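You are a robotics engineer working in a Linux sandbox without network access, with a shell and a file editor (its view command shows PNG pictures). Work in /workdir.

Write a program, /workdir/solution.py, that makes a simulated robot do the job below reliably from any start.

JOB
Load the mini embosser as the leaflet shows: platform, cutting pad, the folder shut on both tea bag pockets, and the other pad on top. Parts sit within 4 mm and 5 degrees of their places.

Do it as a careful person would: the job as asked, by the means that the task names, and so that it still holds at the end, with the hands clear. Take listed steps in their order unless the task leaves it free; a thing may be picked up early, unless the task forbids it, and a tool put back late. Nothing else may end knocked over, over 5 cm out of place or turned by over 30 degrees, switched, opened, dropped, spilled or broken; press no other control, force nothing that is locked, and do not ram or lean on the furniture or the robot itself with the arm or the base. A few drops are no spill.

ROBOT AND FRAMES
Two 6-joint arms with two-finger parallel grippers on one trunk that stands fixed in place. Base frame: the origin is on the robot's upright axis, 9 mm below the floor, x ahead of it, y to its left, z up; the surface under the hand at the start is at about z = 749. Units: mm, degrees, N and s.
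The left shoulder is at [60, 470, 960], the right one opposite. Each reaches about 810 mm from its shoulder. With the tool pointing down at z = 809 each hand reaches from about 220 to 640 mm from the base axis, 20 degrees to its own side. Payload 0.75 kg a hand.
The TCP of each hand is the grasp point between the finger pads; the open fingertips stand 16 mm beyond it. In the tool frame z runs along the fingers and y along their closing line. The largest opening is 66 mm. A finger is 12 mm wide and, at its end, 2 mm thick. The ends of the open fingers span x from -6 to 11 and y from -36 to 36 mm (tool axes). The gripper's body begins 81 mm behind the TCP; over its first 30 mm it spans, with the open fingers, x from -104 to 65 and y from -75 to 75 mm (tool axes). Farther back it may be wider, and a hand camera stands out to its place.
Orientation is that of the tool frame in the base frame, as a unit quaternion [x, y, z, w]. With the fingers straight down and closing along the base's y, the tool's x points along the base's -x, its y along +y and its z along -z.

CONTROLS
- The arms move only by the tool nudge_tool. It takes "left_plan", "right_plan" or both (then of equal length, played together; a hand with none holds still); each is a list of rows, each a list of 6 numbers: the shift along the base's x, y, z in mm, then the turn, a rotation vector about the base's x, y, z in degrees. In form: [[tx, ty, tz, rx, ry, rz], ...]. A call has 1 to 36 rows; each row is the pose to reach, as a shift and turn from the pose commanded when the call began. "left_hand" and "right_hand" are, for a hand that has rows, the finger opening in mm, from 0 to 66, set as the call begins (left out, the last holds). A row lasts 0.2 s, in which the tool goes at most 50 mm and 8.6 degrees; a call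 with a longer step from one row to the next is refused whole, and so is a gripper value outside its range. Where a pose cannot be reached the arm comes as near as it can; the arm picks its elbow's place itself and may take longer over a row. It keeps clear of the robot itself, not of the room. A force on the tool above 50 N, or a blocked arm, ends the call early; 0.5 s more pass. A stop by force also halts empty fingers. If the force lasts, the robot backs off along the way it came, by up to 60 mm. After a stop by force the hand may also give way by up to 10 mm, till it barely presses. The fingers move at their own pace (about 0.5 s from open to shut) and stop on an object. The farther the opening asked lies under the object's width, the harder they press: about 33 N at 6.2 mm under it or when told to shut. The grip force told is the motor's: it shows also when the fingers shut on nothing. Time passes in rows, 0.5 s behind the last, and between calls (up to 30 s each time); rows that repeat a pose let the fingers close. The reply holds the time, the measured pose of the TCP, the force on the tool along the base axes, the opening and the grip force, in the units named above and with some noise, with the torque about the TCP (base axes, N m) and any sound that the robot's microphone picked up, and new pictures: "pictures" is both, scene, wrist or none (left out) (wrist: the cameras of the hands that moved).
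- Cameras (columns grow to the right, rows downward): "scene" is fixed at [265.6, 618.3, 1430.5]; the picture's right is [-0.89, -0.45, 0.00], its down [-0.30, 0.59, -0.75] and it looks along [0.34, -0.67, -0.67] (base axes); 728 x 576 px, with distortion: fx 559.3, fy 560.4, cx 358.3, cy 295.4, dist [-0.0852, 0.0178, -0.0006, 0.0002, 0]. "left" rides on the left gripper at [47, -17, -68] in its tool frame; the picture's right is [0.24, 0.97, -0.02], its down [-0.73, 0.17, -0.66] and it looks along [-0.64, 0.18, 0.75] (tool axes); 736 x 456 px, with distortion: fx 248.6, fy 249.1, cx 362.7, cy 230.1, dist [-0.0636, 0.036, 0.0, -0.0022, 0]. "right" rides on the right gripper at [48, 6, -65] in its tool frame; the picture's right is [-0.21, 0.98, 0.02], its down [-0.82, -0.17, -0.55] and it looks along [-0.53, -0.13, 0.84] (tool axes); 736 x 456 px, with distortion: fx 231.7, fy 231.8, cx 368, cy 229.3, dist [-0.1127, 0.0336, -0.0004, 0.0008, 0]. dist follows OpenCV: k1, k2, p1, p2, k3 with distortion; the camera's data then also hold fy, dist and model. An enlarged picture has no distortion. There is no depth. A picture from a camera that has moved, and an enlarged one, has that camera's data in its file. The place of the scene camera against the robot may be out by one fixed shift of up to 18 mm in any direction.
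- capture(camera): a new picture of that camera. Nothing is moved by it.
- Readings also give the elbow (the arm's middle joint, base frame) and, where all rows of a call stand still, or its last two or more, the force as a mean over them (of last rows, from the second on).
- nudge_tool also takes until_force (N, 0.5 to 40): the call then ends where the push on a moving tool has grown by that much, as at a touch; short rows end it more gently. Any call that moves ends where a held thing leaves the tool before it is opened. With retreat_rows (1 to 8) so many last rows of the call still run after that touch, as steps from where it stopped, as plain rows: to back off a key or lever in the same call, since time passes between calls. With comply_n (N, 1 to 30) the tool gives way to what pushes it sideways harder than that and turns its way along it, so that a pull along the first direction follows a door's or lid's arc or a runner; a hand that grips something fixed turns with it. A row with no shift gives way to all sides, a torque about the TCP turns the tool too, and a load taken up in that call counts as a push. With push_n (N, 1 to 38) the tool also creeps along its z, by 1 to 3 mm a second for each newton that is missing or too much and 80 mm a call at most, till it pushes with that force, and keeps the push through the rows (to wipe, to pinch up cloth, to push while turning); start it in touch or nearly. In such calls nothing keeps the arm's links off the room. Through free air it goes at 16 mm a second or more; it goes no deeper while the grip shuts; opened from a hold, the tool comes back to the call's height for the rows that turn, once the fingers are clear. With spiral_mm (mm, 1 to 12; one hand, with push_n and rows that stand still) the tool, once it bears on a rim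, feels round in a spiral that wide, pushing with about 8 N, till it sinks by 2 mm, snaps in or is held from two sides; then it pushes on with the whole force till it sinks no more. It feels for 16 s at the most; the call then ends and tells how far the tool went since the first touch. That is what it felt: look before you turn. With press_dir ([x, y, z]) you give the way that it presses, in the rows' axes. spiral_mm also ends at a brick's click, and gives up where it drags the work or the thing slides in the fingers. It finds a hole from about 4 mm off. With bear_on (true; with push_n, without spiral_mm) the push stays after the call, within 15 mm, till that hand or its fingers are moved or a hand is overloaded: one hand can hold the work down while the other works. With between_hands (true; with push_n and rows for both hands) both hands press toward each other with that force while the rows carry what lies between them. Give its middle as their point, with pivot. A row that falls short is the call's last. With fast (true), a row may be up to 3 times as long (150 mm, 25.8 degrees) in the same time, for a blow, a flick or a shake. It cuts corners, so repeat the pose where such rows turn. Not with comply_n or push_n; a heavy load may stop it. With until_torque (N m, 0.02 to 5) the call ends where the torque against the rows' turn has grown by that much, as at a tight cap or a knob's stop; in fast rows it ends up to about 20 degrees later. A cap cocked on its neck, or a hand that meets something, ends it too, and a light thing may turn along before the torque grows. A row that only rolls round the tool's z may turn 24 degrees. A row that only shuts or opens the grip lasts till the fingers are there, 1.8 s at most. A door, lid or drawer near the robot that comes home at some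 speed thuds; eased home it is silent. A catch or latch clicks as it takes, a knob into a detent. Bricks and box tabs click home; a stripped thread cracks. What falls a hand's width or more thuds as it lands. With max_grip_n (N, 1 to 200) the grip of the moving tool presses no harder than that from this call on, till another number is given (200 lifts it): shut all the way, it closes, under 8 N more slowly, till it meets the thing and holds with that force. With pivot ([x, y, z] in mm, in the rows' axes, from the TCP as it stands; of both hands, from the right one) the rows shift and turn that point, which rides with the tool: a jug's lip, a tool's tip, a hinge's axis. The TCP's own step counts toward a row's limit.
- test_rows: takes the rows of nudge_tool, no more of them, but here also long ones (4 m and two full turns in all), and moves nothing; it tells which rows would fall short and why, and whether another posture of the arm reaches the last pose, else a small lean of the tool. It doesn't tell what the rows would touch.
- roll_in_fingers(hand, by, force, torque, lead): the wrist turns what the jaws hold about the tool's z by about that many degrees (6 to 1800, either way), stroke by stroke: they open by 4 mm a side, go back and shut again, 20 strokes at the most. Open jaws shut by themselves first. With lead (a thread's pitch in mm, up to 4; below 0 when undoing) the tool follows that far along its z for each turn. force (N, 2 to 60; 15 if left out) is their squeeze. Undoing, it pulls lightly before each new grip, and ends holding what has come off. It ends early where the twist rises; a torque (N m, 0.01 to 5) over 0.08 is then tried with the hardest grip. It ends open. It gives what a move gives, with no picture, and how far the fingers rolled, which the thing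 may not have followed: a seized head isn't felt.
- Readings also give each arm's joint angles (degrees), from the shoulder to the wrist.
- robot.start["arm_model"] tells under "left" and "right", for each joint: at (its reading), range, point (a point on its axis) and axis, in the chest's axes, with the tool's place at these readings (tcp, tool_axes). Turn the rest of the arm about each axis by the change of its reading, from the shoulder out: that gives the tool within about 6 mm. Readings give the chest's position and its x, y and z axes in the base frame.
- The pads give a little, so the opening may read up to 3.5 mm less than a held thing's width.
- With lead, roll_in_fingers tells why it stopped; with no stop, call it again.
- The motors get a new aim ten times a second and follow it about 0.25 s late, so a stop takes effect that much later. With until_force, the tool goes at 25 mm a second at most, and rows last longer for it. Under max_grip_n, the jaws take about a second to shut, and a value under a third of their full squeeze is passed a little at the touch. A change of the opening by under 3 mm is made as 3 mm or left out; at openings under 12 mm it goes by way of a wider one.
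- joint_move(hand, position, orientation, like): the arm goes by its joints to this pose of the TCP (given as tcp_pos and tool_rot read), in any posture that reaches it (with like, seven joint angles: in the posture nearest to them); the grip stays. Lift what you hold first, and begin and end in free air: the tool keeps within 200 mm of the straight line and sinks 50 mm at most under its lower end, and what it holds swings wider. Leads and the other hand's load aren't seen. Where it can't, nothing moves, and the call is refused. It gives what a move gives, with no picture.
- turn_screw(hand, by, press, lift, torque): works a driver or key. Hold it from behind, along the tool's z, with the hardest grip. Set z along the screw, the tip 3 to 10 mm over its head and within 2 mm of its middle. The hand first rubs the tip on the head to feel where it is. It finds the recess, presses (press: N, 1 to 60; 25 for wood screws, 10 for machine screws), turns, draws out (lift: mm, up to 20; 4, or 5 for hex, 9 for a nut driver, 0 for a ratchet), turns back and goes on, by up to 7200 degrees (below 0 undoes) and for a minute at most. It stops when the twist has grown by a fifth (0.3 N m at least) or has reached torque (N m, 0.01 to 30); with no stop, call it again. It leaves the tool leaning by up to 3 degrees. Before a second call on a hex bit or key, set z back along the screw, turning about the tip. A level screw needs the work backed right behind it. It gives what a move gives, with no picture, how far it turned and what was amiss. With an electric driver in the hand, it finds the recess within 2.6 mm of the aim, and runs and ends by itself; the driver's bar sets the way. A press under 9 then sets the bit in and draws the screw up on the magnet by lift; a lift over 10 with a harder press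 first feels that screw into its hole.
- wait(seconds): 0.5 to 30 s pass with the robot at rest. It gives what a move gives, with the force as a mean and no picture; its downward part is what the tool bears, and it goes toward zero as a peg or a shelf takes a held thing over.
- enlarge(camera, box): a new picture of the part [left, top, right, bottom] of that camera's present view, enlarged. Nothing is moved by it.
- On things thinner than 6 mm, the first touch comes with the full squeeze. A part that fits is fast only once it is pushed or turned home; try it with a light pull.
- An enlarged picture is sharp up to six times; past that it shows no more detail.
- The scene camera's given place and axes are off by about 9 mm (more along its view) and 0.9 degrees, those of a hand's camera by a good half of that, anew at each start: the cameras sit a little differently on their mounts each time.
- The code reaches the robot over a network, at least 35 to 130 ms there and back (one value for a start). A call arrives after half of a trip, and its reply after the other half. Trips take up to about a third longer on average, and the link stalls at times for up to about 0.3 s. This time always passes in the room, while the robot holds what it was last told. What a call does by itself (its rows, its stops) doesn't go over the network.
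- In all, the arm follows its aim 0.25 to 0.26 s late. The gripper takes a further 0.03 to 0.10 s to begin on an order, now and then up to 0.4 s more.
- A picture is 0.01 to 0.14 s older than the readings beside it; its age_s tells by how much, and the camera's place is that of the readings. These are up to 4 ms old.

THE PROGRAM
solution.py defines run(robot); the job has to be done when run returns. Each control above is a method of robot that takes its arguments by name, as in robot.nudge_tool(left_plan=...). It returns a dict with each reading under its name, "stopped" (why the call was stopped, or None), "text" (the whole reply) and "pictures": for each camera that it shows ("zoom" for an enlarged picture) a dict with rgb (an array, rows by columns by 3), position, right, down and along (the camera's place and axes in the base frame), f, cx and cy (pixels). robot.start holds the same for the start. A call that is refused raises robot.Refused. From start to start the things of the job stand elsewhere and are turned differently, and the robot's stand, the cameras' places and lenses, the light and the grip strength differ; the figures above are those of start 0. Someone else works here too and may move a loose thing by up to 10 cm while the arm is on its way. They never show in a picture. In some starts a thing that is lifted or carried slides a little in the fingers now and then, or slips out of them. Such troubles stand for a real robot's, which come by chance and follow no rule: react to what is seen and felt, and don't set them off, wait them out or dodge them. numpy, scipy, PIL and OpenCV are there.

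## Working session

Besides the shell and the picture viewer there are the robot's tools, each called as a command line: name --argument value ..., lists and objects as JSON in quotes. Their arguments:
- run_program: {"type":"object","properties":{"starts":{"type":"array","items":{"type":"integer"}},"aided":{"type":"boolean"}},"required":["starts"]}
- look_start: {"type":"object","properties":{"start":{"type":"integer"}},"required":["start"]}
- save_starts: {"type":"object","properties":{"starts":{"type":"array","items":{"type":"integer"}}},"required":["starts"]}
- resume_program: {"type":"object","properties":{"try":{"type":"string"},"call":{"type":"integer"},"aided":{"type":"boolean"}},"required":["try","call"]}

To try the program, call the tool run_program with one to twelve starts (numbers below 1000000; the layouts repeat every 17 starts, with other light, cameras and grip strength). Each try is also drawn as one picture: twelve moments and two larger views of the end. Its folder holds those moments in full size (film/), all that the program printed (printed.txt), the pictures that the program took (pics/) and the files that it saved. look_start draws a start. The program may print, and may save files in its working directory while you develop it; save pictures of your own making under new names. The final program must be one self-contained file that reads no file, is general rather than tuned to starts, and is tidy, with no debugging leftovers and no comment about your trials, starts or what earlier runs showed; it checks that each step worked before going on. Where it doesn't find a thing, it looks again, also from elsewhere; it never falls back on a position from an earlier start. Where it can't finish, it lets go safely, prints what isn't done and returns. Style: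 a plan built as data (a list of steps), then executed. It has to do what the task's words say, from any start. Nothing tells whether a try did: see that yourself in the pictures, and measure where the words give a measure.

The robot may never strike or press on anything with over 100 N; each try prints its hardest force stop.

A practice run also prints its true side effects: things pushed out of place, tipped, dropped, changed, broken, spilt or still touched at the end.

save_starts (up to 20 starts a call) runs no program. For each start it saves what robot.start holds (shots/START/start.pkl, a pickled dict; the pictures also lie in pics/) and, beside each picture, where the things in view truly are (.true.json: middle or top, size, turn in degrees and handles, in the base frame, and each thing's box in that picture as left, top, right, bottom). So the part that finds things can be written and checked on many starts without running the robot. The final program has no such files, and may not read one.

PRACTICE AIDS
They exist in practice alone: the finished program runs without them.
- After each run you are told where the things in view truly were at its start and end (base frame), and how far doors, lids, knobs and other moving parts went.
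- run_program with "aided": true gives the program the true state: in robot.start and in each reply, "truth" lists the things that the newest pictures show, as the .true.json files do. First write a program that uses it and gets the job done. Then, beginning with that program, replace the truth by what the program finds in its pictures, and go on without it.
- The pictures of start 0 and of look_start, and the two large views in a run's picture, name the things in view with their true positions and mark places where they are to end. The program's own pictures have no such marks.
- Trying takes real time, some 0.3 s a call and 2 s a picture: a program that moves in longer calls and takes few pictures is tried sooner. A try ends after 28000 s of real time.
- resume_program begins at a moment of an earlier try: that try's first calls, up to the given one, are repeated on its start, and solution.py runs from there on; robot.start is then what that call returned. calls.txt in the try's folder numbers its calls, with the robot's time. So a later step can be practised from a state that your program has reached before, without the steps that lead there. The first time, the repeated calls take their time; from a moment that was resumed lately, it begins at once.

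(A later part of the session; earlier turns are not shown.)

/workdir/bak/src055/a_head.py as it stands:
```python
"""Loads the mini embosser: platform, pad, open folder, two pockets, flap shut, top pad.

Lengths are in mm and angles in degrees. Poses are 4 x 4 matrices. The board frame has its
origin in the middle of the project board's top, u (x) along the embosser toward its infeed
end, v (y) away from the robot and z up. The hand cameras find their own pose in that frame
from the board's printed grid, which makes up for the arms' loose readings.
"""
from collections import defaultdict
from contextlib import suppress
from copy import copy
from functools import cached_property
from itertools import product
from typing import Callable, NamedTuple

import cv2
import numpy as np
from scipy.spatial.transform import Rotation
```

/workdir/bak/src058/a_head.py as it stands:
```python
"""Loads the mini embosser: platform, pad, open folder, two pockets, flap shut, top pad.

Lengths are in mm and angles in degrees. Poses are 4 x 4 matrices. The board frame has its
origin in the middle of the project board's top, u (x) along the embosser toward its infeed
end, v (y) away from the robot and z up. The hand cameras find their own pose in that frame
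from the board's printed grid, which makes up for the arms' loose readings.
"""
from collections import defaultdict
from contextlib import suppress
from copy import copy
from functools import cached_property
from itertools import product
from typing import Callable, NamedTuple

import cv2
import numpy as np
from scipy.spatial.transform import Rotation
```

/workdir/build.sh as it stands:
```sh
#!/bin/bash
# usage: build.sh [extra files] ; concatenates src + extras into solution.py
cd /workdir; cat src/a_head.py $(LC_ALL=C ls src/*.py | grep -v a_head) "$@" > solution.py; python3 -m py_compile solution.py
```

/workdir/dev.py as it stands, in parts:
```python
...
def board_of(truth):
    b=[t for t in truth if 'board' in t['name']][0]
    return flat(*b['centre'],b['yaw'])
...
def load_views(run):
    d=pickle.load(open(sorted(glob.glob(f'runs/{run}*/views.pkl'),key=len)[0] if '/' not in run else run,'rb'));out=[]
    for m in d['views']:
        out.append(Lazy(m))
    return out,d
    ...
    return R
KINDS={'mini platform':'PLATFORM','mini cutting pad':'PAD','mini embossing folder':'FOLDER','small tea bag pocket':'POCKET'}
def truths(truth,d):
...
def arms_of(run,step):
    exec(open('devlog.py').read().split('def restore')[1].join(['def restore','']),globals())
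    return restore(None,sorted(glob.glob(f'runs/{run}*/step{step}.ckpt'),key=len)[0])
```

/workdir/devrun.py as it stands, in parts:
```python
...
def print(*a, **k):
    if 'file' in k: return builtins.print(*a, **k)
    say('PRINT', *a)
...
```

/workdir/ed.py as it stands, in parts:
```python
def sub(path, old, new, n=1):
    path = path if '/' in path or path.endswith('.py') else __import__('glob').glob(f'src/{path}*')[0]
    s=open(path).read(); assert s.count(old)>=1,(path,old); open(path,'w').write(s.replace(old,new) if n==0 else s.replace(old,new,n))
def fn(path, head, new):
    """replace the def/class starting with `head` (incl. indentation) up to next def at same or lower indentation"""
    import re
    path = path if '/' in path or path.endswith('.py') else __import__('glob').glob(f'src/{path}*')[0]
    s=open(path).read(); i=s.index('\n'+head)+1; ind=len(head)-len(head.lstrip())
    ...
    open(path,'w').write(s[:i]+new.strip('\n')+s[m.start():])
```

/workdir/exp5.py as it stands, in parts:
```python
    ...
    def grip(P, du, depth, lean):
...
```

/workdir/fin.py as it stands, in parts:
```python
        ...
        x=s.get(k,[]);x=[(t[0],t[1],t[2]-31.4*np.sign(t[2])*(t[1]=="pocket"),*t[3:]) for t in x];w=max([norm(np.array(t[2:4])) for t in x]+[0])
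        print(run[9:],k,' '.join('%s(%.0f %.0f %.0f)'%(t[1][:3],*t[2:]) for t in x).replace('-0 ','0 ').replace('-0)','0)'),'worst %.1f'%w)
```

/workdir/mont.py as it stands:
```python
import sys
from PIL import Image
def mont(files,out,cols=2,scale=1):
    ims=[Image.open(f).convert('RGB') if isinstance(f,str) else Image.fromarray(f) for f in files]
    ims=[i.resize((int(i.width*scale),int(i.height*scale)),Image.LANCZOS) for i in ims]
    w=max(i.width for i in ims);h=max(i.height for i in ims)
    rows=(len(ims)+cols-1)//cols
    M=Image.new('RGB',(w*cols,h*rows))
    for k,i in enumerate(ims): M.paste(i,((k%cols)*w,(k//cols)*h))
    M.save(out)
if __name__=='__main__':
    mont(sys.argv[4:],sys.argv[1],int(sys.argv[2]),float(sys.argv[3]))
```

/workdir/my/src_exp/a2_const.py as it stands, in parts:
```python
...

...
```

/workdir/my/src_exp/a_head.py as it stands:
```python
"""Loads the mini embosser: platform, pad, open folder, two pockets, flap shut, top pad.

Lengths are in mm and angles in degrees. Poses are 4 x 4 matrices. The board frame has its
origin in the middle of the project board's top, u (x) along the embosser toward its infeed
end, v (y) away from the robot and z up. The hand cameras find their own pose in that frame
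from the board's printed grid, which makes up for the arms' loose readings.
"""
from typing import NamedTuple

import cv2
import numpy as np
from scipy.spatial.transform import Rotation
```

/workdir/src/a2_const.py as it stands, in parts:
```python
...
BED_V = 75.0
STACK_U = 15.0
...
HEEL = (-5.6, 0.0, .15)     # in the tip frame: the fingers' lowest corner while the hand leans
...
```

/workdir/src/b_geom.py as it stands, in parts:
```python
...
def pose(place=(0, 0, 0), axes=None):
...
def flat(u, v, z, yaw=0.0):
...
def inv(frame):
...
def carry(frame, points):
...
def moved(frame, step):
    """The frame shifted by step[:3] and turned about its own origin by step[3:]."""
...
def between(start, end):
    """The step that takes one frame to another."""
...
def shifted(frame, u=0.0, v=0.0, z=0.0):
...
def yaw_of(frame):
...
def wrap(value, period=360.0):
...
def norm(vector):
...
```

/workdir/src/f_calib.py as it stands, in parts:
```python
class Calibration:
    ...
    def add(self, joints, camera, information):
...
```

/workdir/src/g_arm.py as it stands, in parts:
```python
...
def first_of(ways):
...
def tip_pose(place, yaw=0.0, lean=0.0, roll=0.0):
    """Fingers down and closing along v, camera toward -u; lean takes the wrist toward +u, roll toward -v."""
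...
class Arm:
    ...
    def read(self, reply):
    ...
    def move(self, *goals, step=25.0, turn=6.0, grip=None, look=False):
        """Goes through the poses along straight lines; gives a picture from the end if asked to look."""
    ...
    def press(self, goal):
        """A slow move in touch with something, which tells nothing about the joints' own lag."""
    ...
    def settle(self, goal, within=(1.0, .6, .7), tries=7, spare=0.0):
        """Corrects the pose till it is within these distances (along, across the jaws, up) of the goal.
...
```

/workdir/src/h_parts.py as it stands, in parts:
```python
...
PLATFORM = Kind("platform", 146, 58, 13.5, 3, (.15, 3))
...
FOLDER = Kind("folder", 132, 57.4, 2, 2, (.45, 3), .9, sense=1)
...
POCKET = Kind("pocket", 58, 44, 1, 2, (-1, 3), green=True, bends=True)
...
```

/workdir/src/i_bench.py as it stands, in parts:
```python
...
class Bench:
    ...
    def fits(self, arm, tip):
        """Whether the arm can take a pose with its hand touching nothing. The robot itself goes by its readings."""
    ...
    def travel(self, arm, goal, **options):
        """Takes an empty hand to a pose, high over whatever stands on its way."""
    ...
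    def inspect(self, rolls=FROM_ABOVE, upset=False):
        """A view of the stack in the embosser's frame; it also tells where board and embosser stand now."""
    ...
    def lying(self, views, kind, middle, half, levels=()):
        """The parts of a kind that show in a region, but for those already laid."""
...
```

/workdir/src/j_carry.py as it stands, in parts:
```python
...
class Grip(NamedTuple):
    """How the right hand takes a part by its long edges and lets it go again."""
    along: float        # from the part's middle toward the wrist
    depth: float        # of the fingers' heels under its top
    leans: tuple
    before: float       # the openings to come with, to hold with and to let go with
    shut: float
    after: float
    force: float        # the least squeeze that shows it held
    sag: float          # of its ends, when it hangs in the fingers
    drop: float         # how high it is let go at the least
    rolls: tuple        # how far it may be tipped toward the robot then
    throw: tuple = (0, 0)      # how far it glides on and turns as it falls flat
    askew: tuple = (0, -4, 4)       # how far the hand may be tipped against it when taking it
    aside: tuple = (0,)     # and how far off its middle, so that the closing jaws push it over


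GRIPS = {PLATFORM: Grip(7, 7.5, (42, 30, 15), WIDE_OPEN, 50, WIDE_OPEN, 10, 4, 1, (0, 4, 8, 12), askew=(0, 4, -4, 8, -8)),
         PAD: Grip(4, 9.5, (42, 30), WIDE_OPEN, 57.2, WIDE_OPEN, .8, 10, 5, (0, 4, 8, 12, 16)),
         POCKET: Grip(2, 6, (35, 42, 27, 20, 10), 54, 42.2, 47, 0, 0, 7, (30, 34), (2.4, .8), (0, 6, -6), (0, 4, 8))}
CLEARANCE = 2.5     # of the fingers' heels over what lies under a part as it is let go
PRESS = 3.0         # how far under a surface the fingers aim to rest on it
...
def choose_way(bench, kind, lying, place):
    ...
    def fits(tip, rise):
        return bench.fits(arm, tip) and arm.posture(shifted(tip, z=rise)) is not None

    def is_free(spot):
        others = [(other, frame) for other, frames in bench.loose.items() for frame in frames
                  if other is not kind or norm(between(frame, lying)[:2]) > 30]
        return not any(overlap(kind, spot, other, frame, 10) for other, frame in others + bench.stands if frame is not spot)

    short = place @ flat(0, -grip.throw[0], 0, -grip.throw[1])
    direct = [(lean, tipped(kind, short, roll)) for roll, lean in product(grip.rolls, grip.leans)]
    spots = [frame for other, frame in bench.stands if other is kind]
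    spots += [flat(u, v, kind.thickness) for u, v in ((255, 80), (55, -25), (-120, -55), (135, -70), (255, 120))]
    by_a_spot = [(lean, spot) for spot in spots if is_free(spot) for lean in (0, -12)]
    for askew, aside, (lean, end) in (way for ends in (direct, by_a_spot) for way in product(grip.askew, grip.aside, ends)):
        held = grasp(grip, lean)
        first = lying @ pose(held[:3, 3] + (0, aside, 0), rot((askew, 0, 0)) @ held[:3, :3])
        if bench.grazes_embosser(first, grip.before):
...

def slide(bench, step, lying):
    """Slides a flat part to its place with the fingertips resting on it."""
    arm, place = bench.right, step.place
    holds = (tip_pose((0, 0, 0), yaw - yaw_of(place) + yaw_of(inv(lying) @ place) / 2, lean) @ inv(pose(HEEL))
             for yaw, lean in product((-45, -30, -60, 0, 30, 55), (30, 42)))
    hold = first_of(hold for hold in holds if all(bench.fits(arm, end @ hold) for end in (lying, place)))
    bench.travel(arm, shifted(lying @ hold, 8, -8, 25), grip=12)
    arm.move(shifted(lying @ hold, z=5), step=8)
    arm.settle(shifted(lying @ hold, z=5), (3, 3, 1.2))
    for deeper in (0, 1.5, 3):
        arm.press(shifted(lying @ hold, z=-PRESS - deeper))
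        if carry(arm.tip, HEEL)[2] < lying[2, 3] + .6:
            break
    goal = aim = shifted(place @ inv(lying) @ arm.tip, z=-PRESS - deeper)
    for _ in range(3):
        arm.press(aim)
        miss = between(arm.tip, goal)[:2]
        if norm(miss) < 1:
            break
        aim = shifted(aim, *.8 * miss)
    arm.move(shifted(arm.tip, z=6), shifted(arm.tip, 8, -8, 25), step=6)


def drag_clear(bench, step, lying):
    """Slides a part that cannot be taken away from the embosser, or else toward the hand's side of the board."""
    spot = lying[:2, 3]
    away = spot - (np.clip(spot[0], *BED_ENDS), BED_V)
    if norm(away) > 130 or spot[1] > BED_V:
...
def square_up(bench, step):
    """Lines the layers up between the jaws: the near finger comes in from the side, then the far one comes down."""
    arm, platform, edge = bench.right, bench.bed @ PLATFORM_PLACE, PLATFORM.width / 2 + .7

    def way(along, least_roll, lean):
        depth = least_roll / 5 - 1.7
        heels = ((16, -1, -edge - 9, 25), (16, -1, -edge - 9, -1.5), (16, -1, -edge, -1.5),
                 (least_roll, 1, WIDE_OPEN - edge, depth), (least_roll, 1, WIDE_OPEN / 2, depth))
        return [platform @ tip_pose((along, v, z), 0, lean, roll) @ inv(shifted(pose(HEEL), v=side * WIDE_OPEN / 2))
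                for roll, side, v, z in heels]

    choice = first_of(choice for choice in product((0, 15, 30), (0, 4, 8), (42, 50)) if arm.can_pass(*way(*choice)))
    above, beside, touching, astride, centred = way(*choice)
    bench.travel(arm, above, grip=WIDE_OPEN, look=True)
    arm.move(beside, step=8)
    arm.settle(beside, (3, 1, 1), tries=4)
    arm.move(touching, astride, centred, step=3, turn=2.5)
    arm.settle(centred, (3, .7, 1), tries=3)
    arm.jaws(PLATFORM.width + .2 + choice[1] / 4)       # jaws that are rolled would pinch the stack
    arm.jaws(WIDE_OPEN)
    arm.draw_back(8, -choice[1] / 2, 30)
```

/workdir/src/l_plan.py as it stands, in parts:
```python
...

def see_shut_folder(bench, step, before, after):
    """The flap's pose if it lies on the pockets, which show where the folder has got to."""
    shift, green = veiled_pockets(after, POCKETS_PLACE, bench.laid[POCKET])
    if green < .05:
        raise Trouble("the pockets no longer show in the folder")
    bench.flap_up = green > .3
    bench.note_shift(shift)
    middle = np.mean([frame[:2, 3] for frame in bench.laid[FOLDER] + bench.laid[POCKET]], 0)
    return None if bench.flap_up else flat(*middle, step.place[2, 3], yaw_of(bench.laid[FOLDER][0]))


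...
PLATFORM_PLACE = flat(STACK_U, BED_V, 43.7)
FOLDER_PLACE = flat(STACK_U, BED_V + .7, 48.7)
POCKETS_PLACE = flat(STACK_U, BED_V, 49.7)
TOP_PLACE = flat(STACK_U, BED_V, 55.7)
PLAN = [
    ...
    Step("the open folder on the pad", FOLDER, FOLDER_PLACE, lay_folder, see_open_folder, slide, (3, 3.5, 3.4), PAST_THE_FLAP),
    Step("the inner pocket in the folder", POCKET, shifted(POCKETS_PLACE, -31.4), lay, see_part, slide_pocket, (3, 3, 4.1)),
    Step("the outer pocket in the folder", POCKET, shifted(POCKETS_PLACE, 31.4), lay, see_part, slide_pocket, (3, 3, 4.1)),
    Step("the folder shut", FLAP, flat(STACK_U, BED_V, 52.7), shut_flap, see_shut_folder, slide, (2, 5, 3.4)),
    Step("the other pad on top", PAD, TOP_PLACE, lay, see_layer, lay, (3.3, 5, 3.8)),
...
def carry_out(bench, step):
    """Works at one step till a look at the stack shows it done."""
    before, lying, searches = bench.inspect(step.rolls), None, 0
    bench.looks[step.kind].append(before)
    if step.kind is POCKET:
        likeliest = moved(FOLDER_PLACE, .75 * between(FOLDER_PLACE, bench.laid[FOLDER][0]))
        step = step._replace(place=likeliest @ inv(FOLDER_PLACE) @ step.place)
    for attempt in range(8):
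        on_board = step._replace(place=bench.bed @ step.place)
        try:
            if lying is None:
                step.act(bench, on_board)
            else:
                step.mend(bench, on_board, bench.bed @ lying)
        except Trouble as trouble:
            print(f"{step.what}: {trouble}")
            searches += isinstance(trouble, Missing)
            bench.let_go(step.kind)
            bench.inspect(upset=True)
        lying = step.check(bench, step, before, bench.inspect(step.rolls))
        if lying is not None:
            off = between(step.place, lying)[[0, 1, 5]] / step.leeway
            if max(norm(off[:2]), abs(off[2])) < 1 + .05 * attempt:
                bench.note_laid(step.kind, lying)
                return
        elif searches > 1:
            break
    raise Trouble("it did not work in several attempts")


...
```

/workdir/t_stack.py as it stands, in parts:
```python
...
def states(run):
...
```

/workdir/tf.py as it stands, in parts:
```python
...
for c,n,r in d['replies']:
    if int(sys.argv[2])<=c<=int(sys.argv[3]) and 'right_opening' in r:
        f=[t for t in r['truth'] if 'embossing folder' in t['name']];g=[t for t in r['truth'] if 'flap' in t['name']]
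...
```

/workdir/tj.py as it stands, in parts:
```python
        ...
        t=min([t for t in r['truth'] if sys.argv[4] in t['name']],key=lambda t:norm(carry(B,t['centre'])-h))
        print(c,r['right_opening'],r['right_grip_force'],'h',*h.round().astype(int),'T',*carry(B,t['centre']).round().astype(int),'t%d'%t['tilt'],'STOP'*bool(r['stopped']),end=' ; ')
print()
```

```bash
cd /workdir && cat > tq.py <<'E'
from dev import *
# tq.py RUN from to : jaws, heels and all stacked parts per call
V,d=load_views(sys.argv[1]);B=inv(board_of(d['start']['truth']));L,R=arms_of(sys.argv[1],sys.argv[4] if len(sys.argv)>4 else 7)
last=None
for c,n,r in d['replies']:
    if int(sys.argv[2])<=c<=int(sys.argv[3]) and 'right_opening' in r:
        R.read(r);hs=[carry(R.tip,np.add(HEEL,(0,s*R.opening/2,0))) for s in (-1,1)]
        ts=sorted([(carry(B,t['centre'])[2],'%s(%.0f %.0f %.0f)'%(t['name'].split()[-1][:3],*(carry(B,t['centre'])[:2]-(15,75)),wrap(t['yaw']-yaw_of(inv(B)),180))) for t in r['truth'] if t['name'] in KINDS and carry(B,t['centre'])[2]>30])
        s=' '.join(t[1] for t in ts).replace('-0 ','0 ').replace('-0)','0)')
        print(c,r['right_opening'],r['right_grip_force'],*[(h-(15,75,0)).round(1) for h in hs],s if s!=last else '');last=s
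E
python3 tq.py 059_start61 288 303; python3 tq.py 059_start55 274 288
```

```text
288 65.7 0.0 [ 18.8 -30.6 112. ] [ 18.6  33.8 125.1] pla(1 -1 0) pad(0 2 -2) fol(1 -2 -1) poc(-31 -1 -2) poc(33 -3 -1) pad(0 0 0)
289 65.7 0.1 [ 28.7 -38.7  72.6] [28.8 24.6 90.2] 
290 65.7 0.1 [ 30.5 -39.   38.9] [30.5 24.3 56.8] 
291 65.7 0.1 [ 29.7 -37.2  41.4] [29.7 25.8 60. ] 
292 65.7 0.1 [ 29.6 -38.   43.5] [29.5 25.1 61.8] 
293 65.7 0.0 [ 29.9 -39.6  41.8] [29.5 23.5 59.9] 
294 65.5 0.0 [ 30.6 -31.4  33.8] [31.1 33.4 43. ] pla(0 0 0) pad(0 3 -2) fol(1 -1 0) poc(-32 0 -1) poc(33 -1 0) pad(-1 1 0)
295 65.5 0.0 [ 29.6 -31.   34.1] [29.7 33.8 43.5] 
296 65.7 0.1 [ 29.5 -33.3  33.8] [29.2 31.8 42.7] pla(0 0 0) pad(0 3 -2) fol(1 -1 0) poc(-32 0 -2) poc(33 -2 -1) pad(0 0 0)
297 65.7 0.3 [ 29.8 -31.9  33.8] [29.6 33.2 43. ] pla(0 0 0) pad(0 3 -2) fol(1 -1 -1) poc(-32 0 -2) poc(33 -2 -1) pad(0 0 0)
298 60.6 0.0 [ 29.9 -28.9  33.7] [30.  31.1 42.3] pla(0 0 0) pad(0 2 -3) fol(1 -2 -1) poc(-32 -1 -2) poc(33 -2 -1) pad(0 0 0)
299 65.8 0.0 [ 30.5 -30.8  33.6] [30.9 34.3 42.8] pla(-1 -2 0) pad(0 1 -3) fol(1 -3 -1) poc(-32 -1 -2) poc(32 -3 -1) pad(-1 -2 -1)
300 65.9 0.0 [ 38.1 -34.2  62.5] [38.5 31.1 71.7] 
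301 65.9 0.1 [ 39.6 -45.  106.4] [ 40.1  20.2 115.7] 
302 65.9 0.0 [ 17.8 -30.4 112.6] [ 17.7  34.2 125.6] 
303 65.9 0.1 [ 160.5 -178.9  169. ] [ 160.8 -113.   169.5] 
274 66.0 0.1 [ 18.7 -31.1 113.9] [ 19.1  34.2 123.3] pla(0 0 1) pad(-4 -2 -4) fol(-1 -1 -1) poc(-34 -2 2) poc(29 -1 -3) pad(-1 0 0)
275 66.0 0.0 [ -1.2 -38.1  69.2] [-1.7 25.3 87.3] 
276 66.0 0.0 [ -0.9 -39.8  41.9] [-0.8 23.6 60. ] 
277 66.0 0.1 [  0.3 -38.   41.2] [ 0.3 25.4 59.3] 
278 66.0 0.0 [ -0.  -37.8  41.2] [ 0.2 25.7 59.3] 
279 66.0 0.1 [ -0.1 -31.8  44.4] [ 0.1 34.2 44.7] pla(0 0 1) pad(-5 0 -4) fol(-1 1 -1) poc(-34 1 2) poc(29 1 -3) pad(-1 2 0)
280 66.0 0.1 [ -0.1 -34.   41.7] [-0.3 32.  41.5] 
281 66.0 0.0 [ -0.1 -32.4  40.5] [ 0.1 33.6 40.8] 
282 66.0 0.1 [ -0.4 -31.5  44.7] [-0.4 34.5 45.2] 
283 58.2 0.9 [  0.2 -27.5  44.3] [ 0.2 30.7 44.7] pla(0 0 1) pad(-5 2 -4) fol(-1 2 -1) poc(-34 1 2) poc(29 2 -3) pad(-1 2 0)
284 66.0 0.0 [  0.3 -32.1  44.5] [ 0.  33.9 44.7] 
285 66.0 0.1 [  9.1 -34.4  72.7] [ 8.4 31.6 72.3] 
286 66.0 0.0 [  8.4 -45.  110.2] [  7.9  21.  109.9] 
287 66.0 0.1 [ 18.2 -31.8 114.5] [ 17.8  33.6 123.5] 
288 66.0 0.1 [ 160.3 -178.3  166.8] [ 160.9 -112.3  167.6] 
```

```bash
cd /workdir && python3 tq.py 059_start55 214 251 6 | sed 's/poc([^)]*) //g; s/poc([^)]*)//; s/pla([^)]*) //' | cut -c1-110
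```

```text
214 66.0 0.0 [ 20.3 -30.8 112.8] [ 20.7  34.5 122.6] pad(-1 0 -2) fol(3 1 0) 
215 11.7 0.1 [ 5.6 -9.3 76. ] [13.8 -0.8 76. ] 
216 11.7 0.1 [-0.4 -2.  59.8] [ 7.8  6.4 59.8] 
217 11.7 0.1 [-0.9 -2.5 58.5] [ 7.2  5.9 58.5] 
218 11.7 0.0 [-3.  -3.8 51.8] [ 5.1  4.6 51.7] pad(-3 0 -2) fol(1 1 1) 
219 11.7 0.1 [-6.1 -3.1 51.6] [ 2.4  5.  51.7] pad(-6 1 -4) fol(-2 1 -2) 
220 11.7 0.0 [-6.2 -3.1 51.4] [ 2.3  5.  51.4] pad(-6 1 -4) fol(-2 1 -2) 
221 11.7 0.1 [-6.1 -7.1 51.7] [ 2.3  1.  51.7] pad(-6 -3 -4) fol(-2 -3 -2) 
222 11.7 0.0 [  2.9 -15.1  74.1] [11.4 -7.  74.1] pad(-6 -4 -4) fol(-2 -3 -2) 
223 11.7 0.1 [  2.9 -25.9 111.8] [ 11.4 -17.9 111.8] 
224 65.5 0.0 [ 17.8 -33.1 115.7] [ 17.   31.8 124.7] 
225 12.4 0.1 [  1.8 -14.1  77.2] [10.6 -5.3 77.2] 
226 12.4 0.1 [-7.2 -6.6 58.7] [ 1.6  2.1 58.6] 
227 12.4 0.1 [-6.6 -5.6 51.6] [ 2.2  3.2 51.6] pad(-6 -3 -4) fol(-2 -3 -2) 
228 12.4 0.1 [-7.3 -3.  51.7] [ 1.5  5.8 51.8] pad(-6 0 -4) fol(-3 0 -2) 
229 12.4 0.1 [-6.8 -1.4 51.7] [ 2.   7.3 51.7] pad(-6 1 -4) fol(-2 2 -2) 
230 12.4 0.0 [-1.7 -4.2 51.4] [ 7.1  4.5 51.5] pad(-1 -1 -4) fol(3 -1 -2) 
231 12.4 0.0 [  6.7 -12.8  75.1] [15.4 -4.  75.2] pad(-1 -2 -4) fol(3 -1 -2) 
232 12.4 0.2 [  7.5 -23.6 112.1] [ 16.2 -14.8 112.3] 
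233 65.8 0.0 [ 18.1 -33.  112.6] [ 17.5  32.3 121.1] 
234 12.4 0.0 [  6.2 -10.8  80.3] [15.  -2.1 80.3] 
235 12.4 0.2 [-0.8 -5.5 56.9] [ 8.   3.2 57. ] 
236 12.4 0.0 [-3.6 -4.1 51.7] [ 5.2  4.7 51.6] pad(-2 -1 -4) fol(2 0 -2) 
237 12.4 0.0 [-8.4 -1.5 51.8] [ 0.4  7.2 51.7] pad(-7 2 -4) fol(-3 2 -2) 
238 12.4 0.1 [-6.5 -5.3 51.7] [ 2.3  3.4 51.6] pad(-5 -2 -4) fol(-1 -2 -2) 
239 12.4 0.1 [-7.8 -4.3 52. ] [ 1.   4.4 51.9] pad(-6 -1 -4) fol(-2 0 -2) 
240 12.4 0.1 [  0.5 -14.2  73.8] [ 9.3 -5.4 73.7] pad(-6 -1 -4) fol(-2 0 -2) 
241 12.4 0.1 [  1.6 -24.  111.5] [ 10.3 -15.3 111.4] 
242 66.0 0.0 [ 16.9 -33.9 115.8] [ 16.2  31.5 124.5] 
243 12.0 0.0 [  1.8 -10.7  75. ] [10.4 -2.2 75. ] 
244 12.0 0.0 [-7.6 -3.3 60.3] [ 0.9  5.1 60.3] 
245 12.0 0.0 [-7.2 -3.3 57.3] [ 1.2  5.1 57.3] 
246 12.0 0.0 [-7.5 -3.9 52. ] [ 1.   4.6 51.9] pad(-6 0 -4) fol(-3 0 -1) 
247 12.0 0.0 [-6.5 -4.3 51.5] [ 2.   4.2 51.5] pad(-6 -1 -4) fol(-2 0 -1) 
248 12.0 0.0 [-5.8 -5.  51.6] [ 2.7  3.5 51.6] pad(-5 -1 -4) fol(-1 -1 -1) 
249 12.0 0.0 [  2.8 -13.7  75.9] [11.3 -5.2 75.9] pad(-4 -2 -4) fol(-1 -1 -1) 
250 12.0 0.1 [  3.7 -24.4 111.5] [ 12.1 -15.9 111.4] 
251 66.0 0.0 [ 16.2 -32.9 115.6] [ 15.7  32.5 124.5] 
```

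```bash
cd /workdir && cat > t_bias.py <<'E'
from dev import *
from t_stack import states
from collections import defaultdict
S=defaultdict(list)
for run in sorted(sum((glob.glob(f'runs/{r}_*') for r in sys.argv[1:]),[])):
    s=states(run)
    for k,x in s.items():
        if k=='8' and len(x)<6: continue
        pads=[t for t in x if t[1]=='pad'];fo=[t for t in x if t[1]=='folder']
        for t in x:
            n=t[1]
            if n=='pad': n='pad%d'%pads.index(t)
            e=np.array(t[2:])
            if n=='pocket':
                side=np.sign(e[0]);n='poc%+d'%side
                if fo:
                    r=inv(flat(fo[0][2],fo[0][3],0,fo[0][4]))@flat(e[0],e[1],0,e[2]);S[n+'rel',k].append([r[0,3]-31.4*side,r[1,3],yaw_of(r)])
                e[0]-=31.4*side
            S[n,k].append(e)
for (n,k),v in sorted(S.items()):
    if k in {'platform':'18','pad0':'2368','folder':'3568','pad1':'78'}.get(n,'568'): print(n,k,len(v),np.mean(v,0).round(1),np.std(v,0).round(1))
E
python3 t_bias.py 055 058 059
```

```text
folder 3 25 [-0.  -0.5 -0.2] [1.1 0.9 0.5]
folder 5 25 [-0.2 -0.8 -0.2] [1.6 1.1 0.6]
folder 6 25 [-0.5 -0.5 -0.6] [1.3 1.6 0.7]
folder 8 25 [-0.6  0.  -0.6] [1.3 1.  0.7]
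pad0 2 26 [-1.  -0.2  0. ] [0.8 0.8 0.3]
pad0 3 25 [-1.  -0.  -0.3] [0.7 1.1 0.7]
pad0 6 25 [-1.1 -0.4 -0.4] [0.9 1.2 1. ]
pad0 8 25 [-1.2  0.  -0.4] [1.1 1.2 1. ]
pad1 7 25 [-0.8 -0.2  0. ] [0.8 0.8 0.4]
pad1 8 25 [-0.9 -0.2 -0. ] [0.8 0.9 0.4]
platform 1 26 [-0.6 -0.4 -0.1] [0.8 0.9 0.4]
platform 8 25 [-0.5 -0.2 -0.1] [0.9 0.8 0.5]
poc+1 5 25 [-0.1 -0.6 -0.4] [1.2 1.6 1.4]
poc+1 6 25 [-0.4 -0.3 -0.8] [1.2 1.6 1.6]
poc+1 8 25 [-0.5  0.2 -0.8] [1.1 1.3 1.6]
poc+1rel 5 25 [ 0.1  0.4 -0.2] [1.4 1.5 1.2]
poc+1rel 6 25 [ 0.1  0.5 -0.3] [1.2 1.5 1.1]
poc+1rel 8 25 [ 0.1  0.5 -0.2] [1.3 1.4 1.2]
poc-1 5 25 [-0.3 -0.3 -0.1] [1.  2.1 1.6]
poc-1 6 25 [-0.8  0.4 -0.6] [1.1 2.1 1.8]
poc-1 8 25 [-0.9  0.9 -0.5] [1.  1.7 1.6]
poc-1rel 5 25 [-0.1  0.4  0.1] [1.4 1.5 1.5]
poc-1rel 6 25 [-0.3  0.5 -0. ] [1.4 1.5 1.6]
poc-1rel 8 25 [-0.3  0.6  0.1] [1.4 1.4 1.4]
```

```bash
cd /workdir && cat src/a2_const.py | head -40; python3 - <<'E'
from ed import *
sub('j_carry','''    throw: tuple = (0, 0)      # how far it glides on and turns as it falls flat''','''    throw: tuple        # how far it glides on, along and across, and turns as it falls flat''')
sub('j_carry','''(0, 4, 8, 12), askew=(0, 4, -4, 8, -8)),''','''(0, 4, 8, 12), (-.4, -.3, 0),
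                        (0, 4, -4, 8, -8)),''')
sub('j_carry','''(0, 4, 8, 12, 16)),''','''(0, 4, 8, 12, 16), (-.9, -.2, 0)),''')
sub('j_carry','''(2.4, .8)''','''(-.2, 2.9, .8)''')
sub('j_carry','''place @ flat(0, -grip.throw[0], 0, -grip.throw[1])''','''place @ inv(flat(*grip.throw[:2], 0, grip.throw[2]))''')
fn('j_carry','def slide(','''
def slide(bench, step, lying):
    """Slides a flat part to its place with the fingertips resting on it. A slight turn is left as it is."""
    arm, place = bench.right, step.place
    if abs(yaw_of(inv(lying) @ place)) < 2.5:
        place = pose(place[:3, 3], lying[:3, :3])
    holds = (tip_pose((0, 0, 0), yaw - yaw_of(place) + yaw_of(inv(lying) @ place) / 2, lean) @ inv(pose(HEEL))
             for yaw, lean in product((-45, -30, -60, 0, 30, 55), (30, 42)))
    hold = first_of(hold for hold in holds if all(bench.fits(arm, end @ hold) for end in (lying, place)))
    bench.travel(arm, shifted(lying @ hold, 8, -8, 25), grip=12)
    arm.move(shifted(lying @ hold, z=5), step=8)
    arm.settle(shifted(lying @ hold, z=5), (3, 3, 1.2))
    above = arm.tip
    for deeper in (0, 1.5, 3):
        arm.press(shifted(lying @ hold, z=-PRESS - deeper))
        if carry(arm.tip, HEEL)[2] < lying[2, 3] + .6:
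            break
    touched = shifted(arm.tip, *between(arm.tip, above)[:2] / 2)
    goal = aim = shifted(place @ inv(lying) @ touched, z=-PRESS - deeper)
    for attempt in range(6):
        arm.press(aim)
        miss = between(arm.tip, goal)[:2]
        if norm(miss) < 1 + .15 * attempt:
            break
        aim = shifted(aim, *.6 * miss)
    arm.move(shifted(arm.tip, z=6), shifted(arm.tip, 8, -8, 25), step=6)
''')
sub('j_carry','''    """Lines the layers up between the jaws: the near finger comes in from the side, then the far one comes down."""
    arm, platform, edge = bench.right, bench.bed @ PLATFORM_PLACE, PLATFORM.width / 2 + .7
''','''    """Lines the layers up between the jaws: the near finger comes in from the side, then the far one comes down.

    The platform's play between the rails is used to bring the pockets nearer to the middle.
    """
    arm, edge, across = bench.right, PLATFORM.width / 2 + .7, offsets_when_squared(bench)[:, 1]
    platform = bench.bed @ shifted(PLATFORM_PLACE, v=np.clip(-(across.min() + across.max()) / 3, -1, 1))
''')
sub('j_carry','least_roll / 5 - 1.7','least_roll / 3 - 1.7')
sub('j_carry','arm.settle(centred, (3, .7, 1), tries=3)','arm.settle(centred, (3, .7, 1))')
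sub('l_plan','''def see_shut_folder(bench, step, before, after):
    """The flap's pose if it lies on the pockets, which show where the folder has got to."""
''','''def offsets_when_squared(bench):
    """How far folder and pockets will lie from their places, along and across, once the folder is lined up."""
    offsets = np.array([between(place, frame)[:2] for place, frame in
                        zip((FOLDER_PLACE, INNER_PLACE, OUTER_PLACE), bench.laid[FOLDER] + bench.laid[POCKET])])
    return offsets - (0, offsets[0, 1])


def see_shut_folder(bench, step, before, after):
    """The flap's pose if it lies on the pockets, which show where the folder has got to.

    A shift along the bed counts only if it takes one of them too far from its place.
    """
''')
sub('l_plan','''    middle = np.mean([frame[:2, 3] for frame in bench.laid[FOLDER] + bench.laid[POCKET]], 0)
    return None if bench.flap_up else flat(*middle, step.place[2, 3], yaw_of(bench.laid[FOLDER][0]))
''','''    offsets, off = offsets_when_squared(bench), between(FOLDER_PLACE, bench.laid[FOLDER][0])
    off[0] = offsets[:, 0].mean() * (norm(offsets).max() > 3.4)
    return None if bench.flap_up else moved(step.place, off)
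''')
sub('l_plan','''POCKETS_PLACE = flat(STACK_U, BED_V, 49.7)
''','''INNER_PLACE, POCKETS_PLACE, OUTER_PLACE = (flat(STACK_U + along, BED_V, 49.7) for along in (-31.4, 0, 31.4))
''')
sub('l_plan','shifted(POCKETS_PLACE, -31.4)','INNER_PLACE')
sub('l_plan','shifted(POCKETS_PLACE, 31.4)','OUTER_PLACE')
sub('l_plan','slide, (2, 5, 3.4))','slide, (1.6, 5, 3.4))')
sub('l_plan','''    before, lying, searches = bench.inspect(step.rolls), None, 0''','''    before, lying, searches, mends = bench.inspect(step.rolls), None, 0, 0''')
sub('l_plan','for attempt in range(8):','for _ in range(8):')
sub('l_plan','''            else:
                step.mend(''','''            else:
                mends += 1
                step.mend(''')
sub('l_plan','1 + .05 * attempt','1 + .06 * mends')
E
grep -n "def moved" -A6 src/b_geom.py; grep -n "def between" -A6 src/b_geom.py; grep -B3 -A6 "out of reach" runs/059_start56/dev.txt | cut -c1-200;  grep -B2 -A3 "not in the hand" runs/059_start61/dev.txt | cut -c1-200
```

```text
# The board and the plan of the embosser on it, in the board frame.
BOARD_HALF = (330.0, 160.0)
GRID_HALF = (320.0, 150.0)
GRID_CELL = 10.0
BED_ENDS = (-200.0, 75.0)
BED_V = 75.0
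STACK_U = 15.0
RAIL_INNER, RAIL_OUTER, RAIL_TOP = 30.4, 38.0, 33.5
COVER_LIP = (-62.7, BED_V, 62.0)
# The embosser's bed, housing and crank as boxes, each by its lowest and its highest corner.
EMBOSSER = (((-200, 37, 0), (75, 113, 33.5)), ((-115, 25, 0), (-55, 125, 98)), ((-130, -25, 50), (-72, 25, 80)))
LEAFLET = ((-330, 215, 0), (290, 400, 260))
STAND = ((-300, -600, 0), (173, 600, 840))      # the robot's own, in the base frame

# The hands: the middle of the fingertips' ends in the tool frame, and the joints' dead bands.
TIP = (2.5, 0.0, 16.0)
HEEL = (-5.6, 0.0, .15)     # in the tip frame: the fingers' lowest corner while the hand leans
WIDE_OPEN = 66.0
DEAD_BAND = (.16, 1.05, .36, .15, .16, .05)
JOINT_JITTER = (.1, .1, .16, .18, .15, .18)
# What stands out farthest from the hand, in the tip frame: a bracket, the camera, the jaws' rail.
HAND = [(x, side * y, z) for side in (-1, 1)
        for x, y, z in ((-104, 25, -116), (-60, 25, -97), (65, 35, -70), *product((-25, 25), (75,), (-97, -113)))]
# How a finger widens from its end, with y counted from the jaw's face.
FINGER_BACK = ((0, 4, 0), (-8, 16, -21), (7, 16, -21), (-15, 30, -46), (20, 30, -46))
# A finger's outline as its camera sees it, in the tip frame with y counted from the jaw's face:
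# start, end and the way out, for its end, its inner edge and two stretches of its outer edge.
FINGER_OUTLINE = (((4.2, 1.2, 2.7), (-3.9, -.3, -2.2), (0, -1, 1)),
                  ((-3.4, -.2, .3), (-17.6, 4.0, -36.7), (0, -1, 0)),
                  ((4.1, 3.8, .3), (7.3, 16.0, -21.3), (1, 0, 0)),
                  ((8.1, 19.1, -26.7), (20.0, 30.0, -46.0), (1, 0, 0)))
# The middle of the space that the hands work in, in the base frame; the search for the board starts there.
WORKSPACE = (440.0, -60.0, 755.0)
41:def moved(frame, step):
42-    """The frame shifted by step[:3] and turned about its own origin by step[3:]."""
43-    return pose(frame[:3, 3] + step[:3], rot(step[3:]) @ frame[:3, :3])
44-
45-
46-def between(start, end):
47-    """The step that takes one frame to another."""
46:def between(start, end):
47-    """The step that takes one frame to another."""
48-    return np.r_[end[:3, 3] - start[:3, 3], rotvec(end[:3, :3] @ start[:3, :3].T)]
49-
50-
51-def shifted(frame, u=0.0, v=0.0, z=0.0):
52-    return pose((u, v, z)) @ frame
[152]  hand [0.5 0.  0. ] droop 0 [-16.6  67.8  75.8] -0.2 t30 TRUE[-15.  65.  78.] 1.0 t24 
[158] CHECK pocket [-14.9  73.9  49.6] 1.9 t0 TRUE[-16.  74.  49.] 2.0 t0  TRUE[ 14. 105.  77.]  t 93.4 
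[158] checkpoint step4
[168] PRINT the outer pocket in the folder: the right arm did not get there: out of reach
[176] CHECK pocket None TRUE[-16.  74.  49.] 2.0 t0  TRUE[ 14. 105.  77.]  t 93.4 
[186] took pocket [  39.4 -109.7    9.3] -3.1 t0 TRUE[  40. -107.   13.] -2.0 t1  open 42.2 0.2 held [-2.09  0.   -3.66]
[187]  hand [3. 0. 0.] droop 0 [  36.2 -106.4   30.9] -2.8 t0 TRUE[  38. -107.   34.] -2.0 t1 
[188]  hand [0. 0. 0.] droop 0 [ 75.8 -36.5  74. ] -1.1 t1 TRUE[ 76. -37.  77.] -1.0 t2 
[192]  hand [0. 0. 0.] droop 0 [47.6 68.3 75.1] -1.0 t30 TRUE[48. 66. 77.] 0.0 t32 
[198] CHECK pocket [47.  73.8 49.6] 2.6 t0 TRUE[46. 74. 49.] 3.0 t0  TRUE[ 14. 105.  77.]  t 93.4 
[153] took pocket [-105.2 -108.5    5.2] -18.0 t13 TRUE[-106. -107.   14.] -18.0 t13  open 41.9 0.1 held [-1.86  0.   -2.46]
[154]  hand [0.5 0.  0. ] droop 0 [-104.3 -107.5   27.1] -19.0 t16 TRUE[-106. -107.   32.] -19.0 t13 
[155] PRINT the inner pocket in the folder: the pocket is not in the hand
[165] CHECK pocket None TRUE[-10. -48.   2.] 1.0 t1  TRUE[ 18. 102.  78.]  t 86.3 
[175] took pocket [-11.  -48.2  -2.4] 1.4 t0 TRUE[-10. -47.   4.] 2.0 t2  open 41.9 0.0 held [-3.35  0.    4.81]
[176]  hand [2. 0. 0.] droop 0 [-11.  -48.7  15. ] 1.7 t0 TRUE[-10. -46.   2.] 2.0 t1 
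[177] PRINT the inner pocket in the folder: the pocket is not in the hand
[187] CHECK pocket None TRUE[-10. -46.   2.] 2.0 t1  TRUE[ 18. 102.  78.]  t 86.3 
[197] took pocket [-11.1 -46.6  -3. ] 1.9 t0 TRUE[-11. -46.   4.] 2.0 t0  open 41.9 0.1 held [-4.39  0.    4.09]
[198]  hand [0.5 0.  0. ] droop 0 [-11.4 -46.8  13.8] 2.3 t0 TRUE[-12. -47.  19.] 2.0 t0 
```

```bash
cd /workdir && ./build.sh devlog.py devrun.py && python3 -c "import solution" && echo ok; cp -r src bak/src060
```

```text
ok
```

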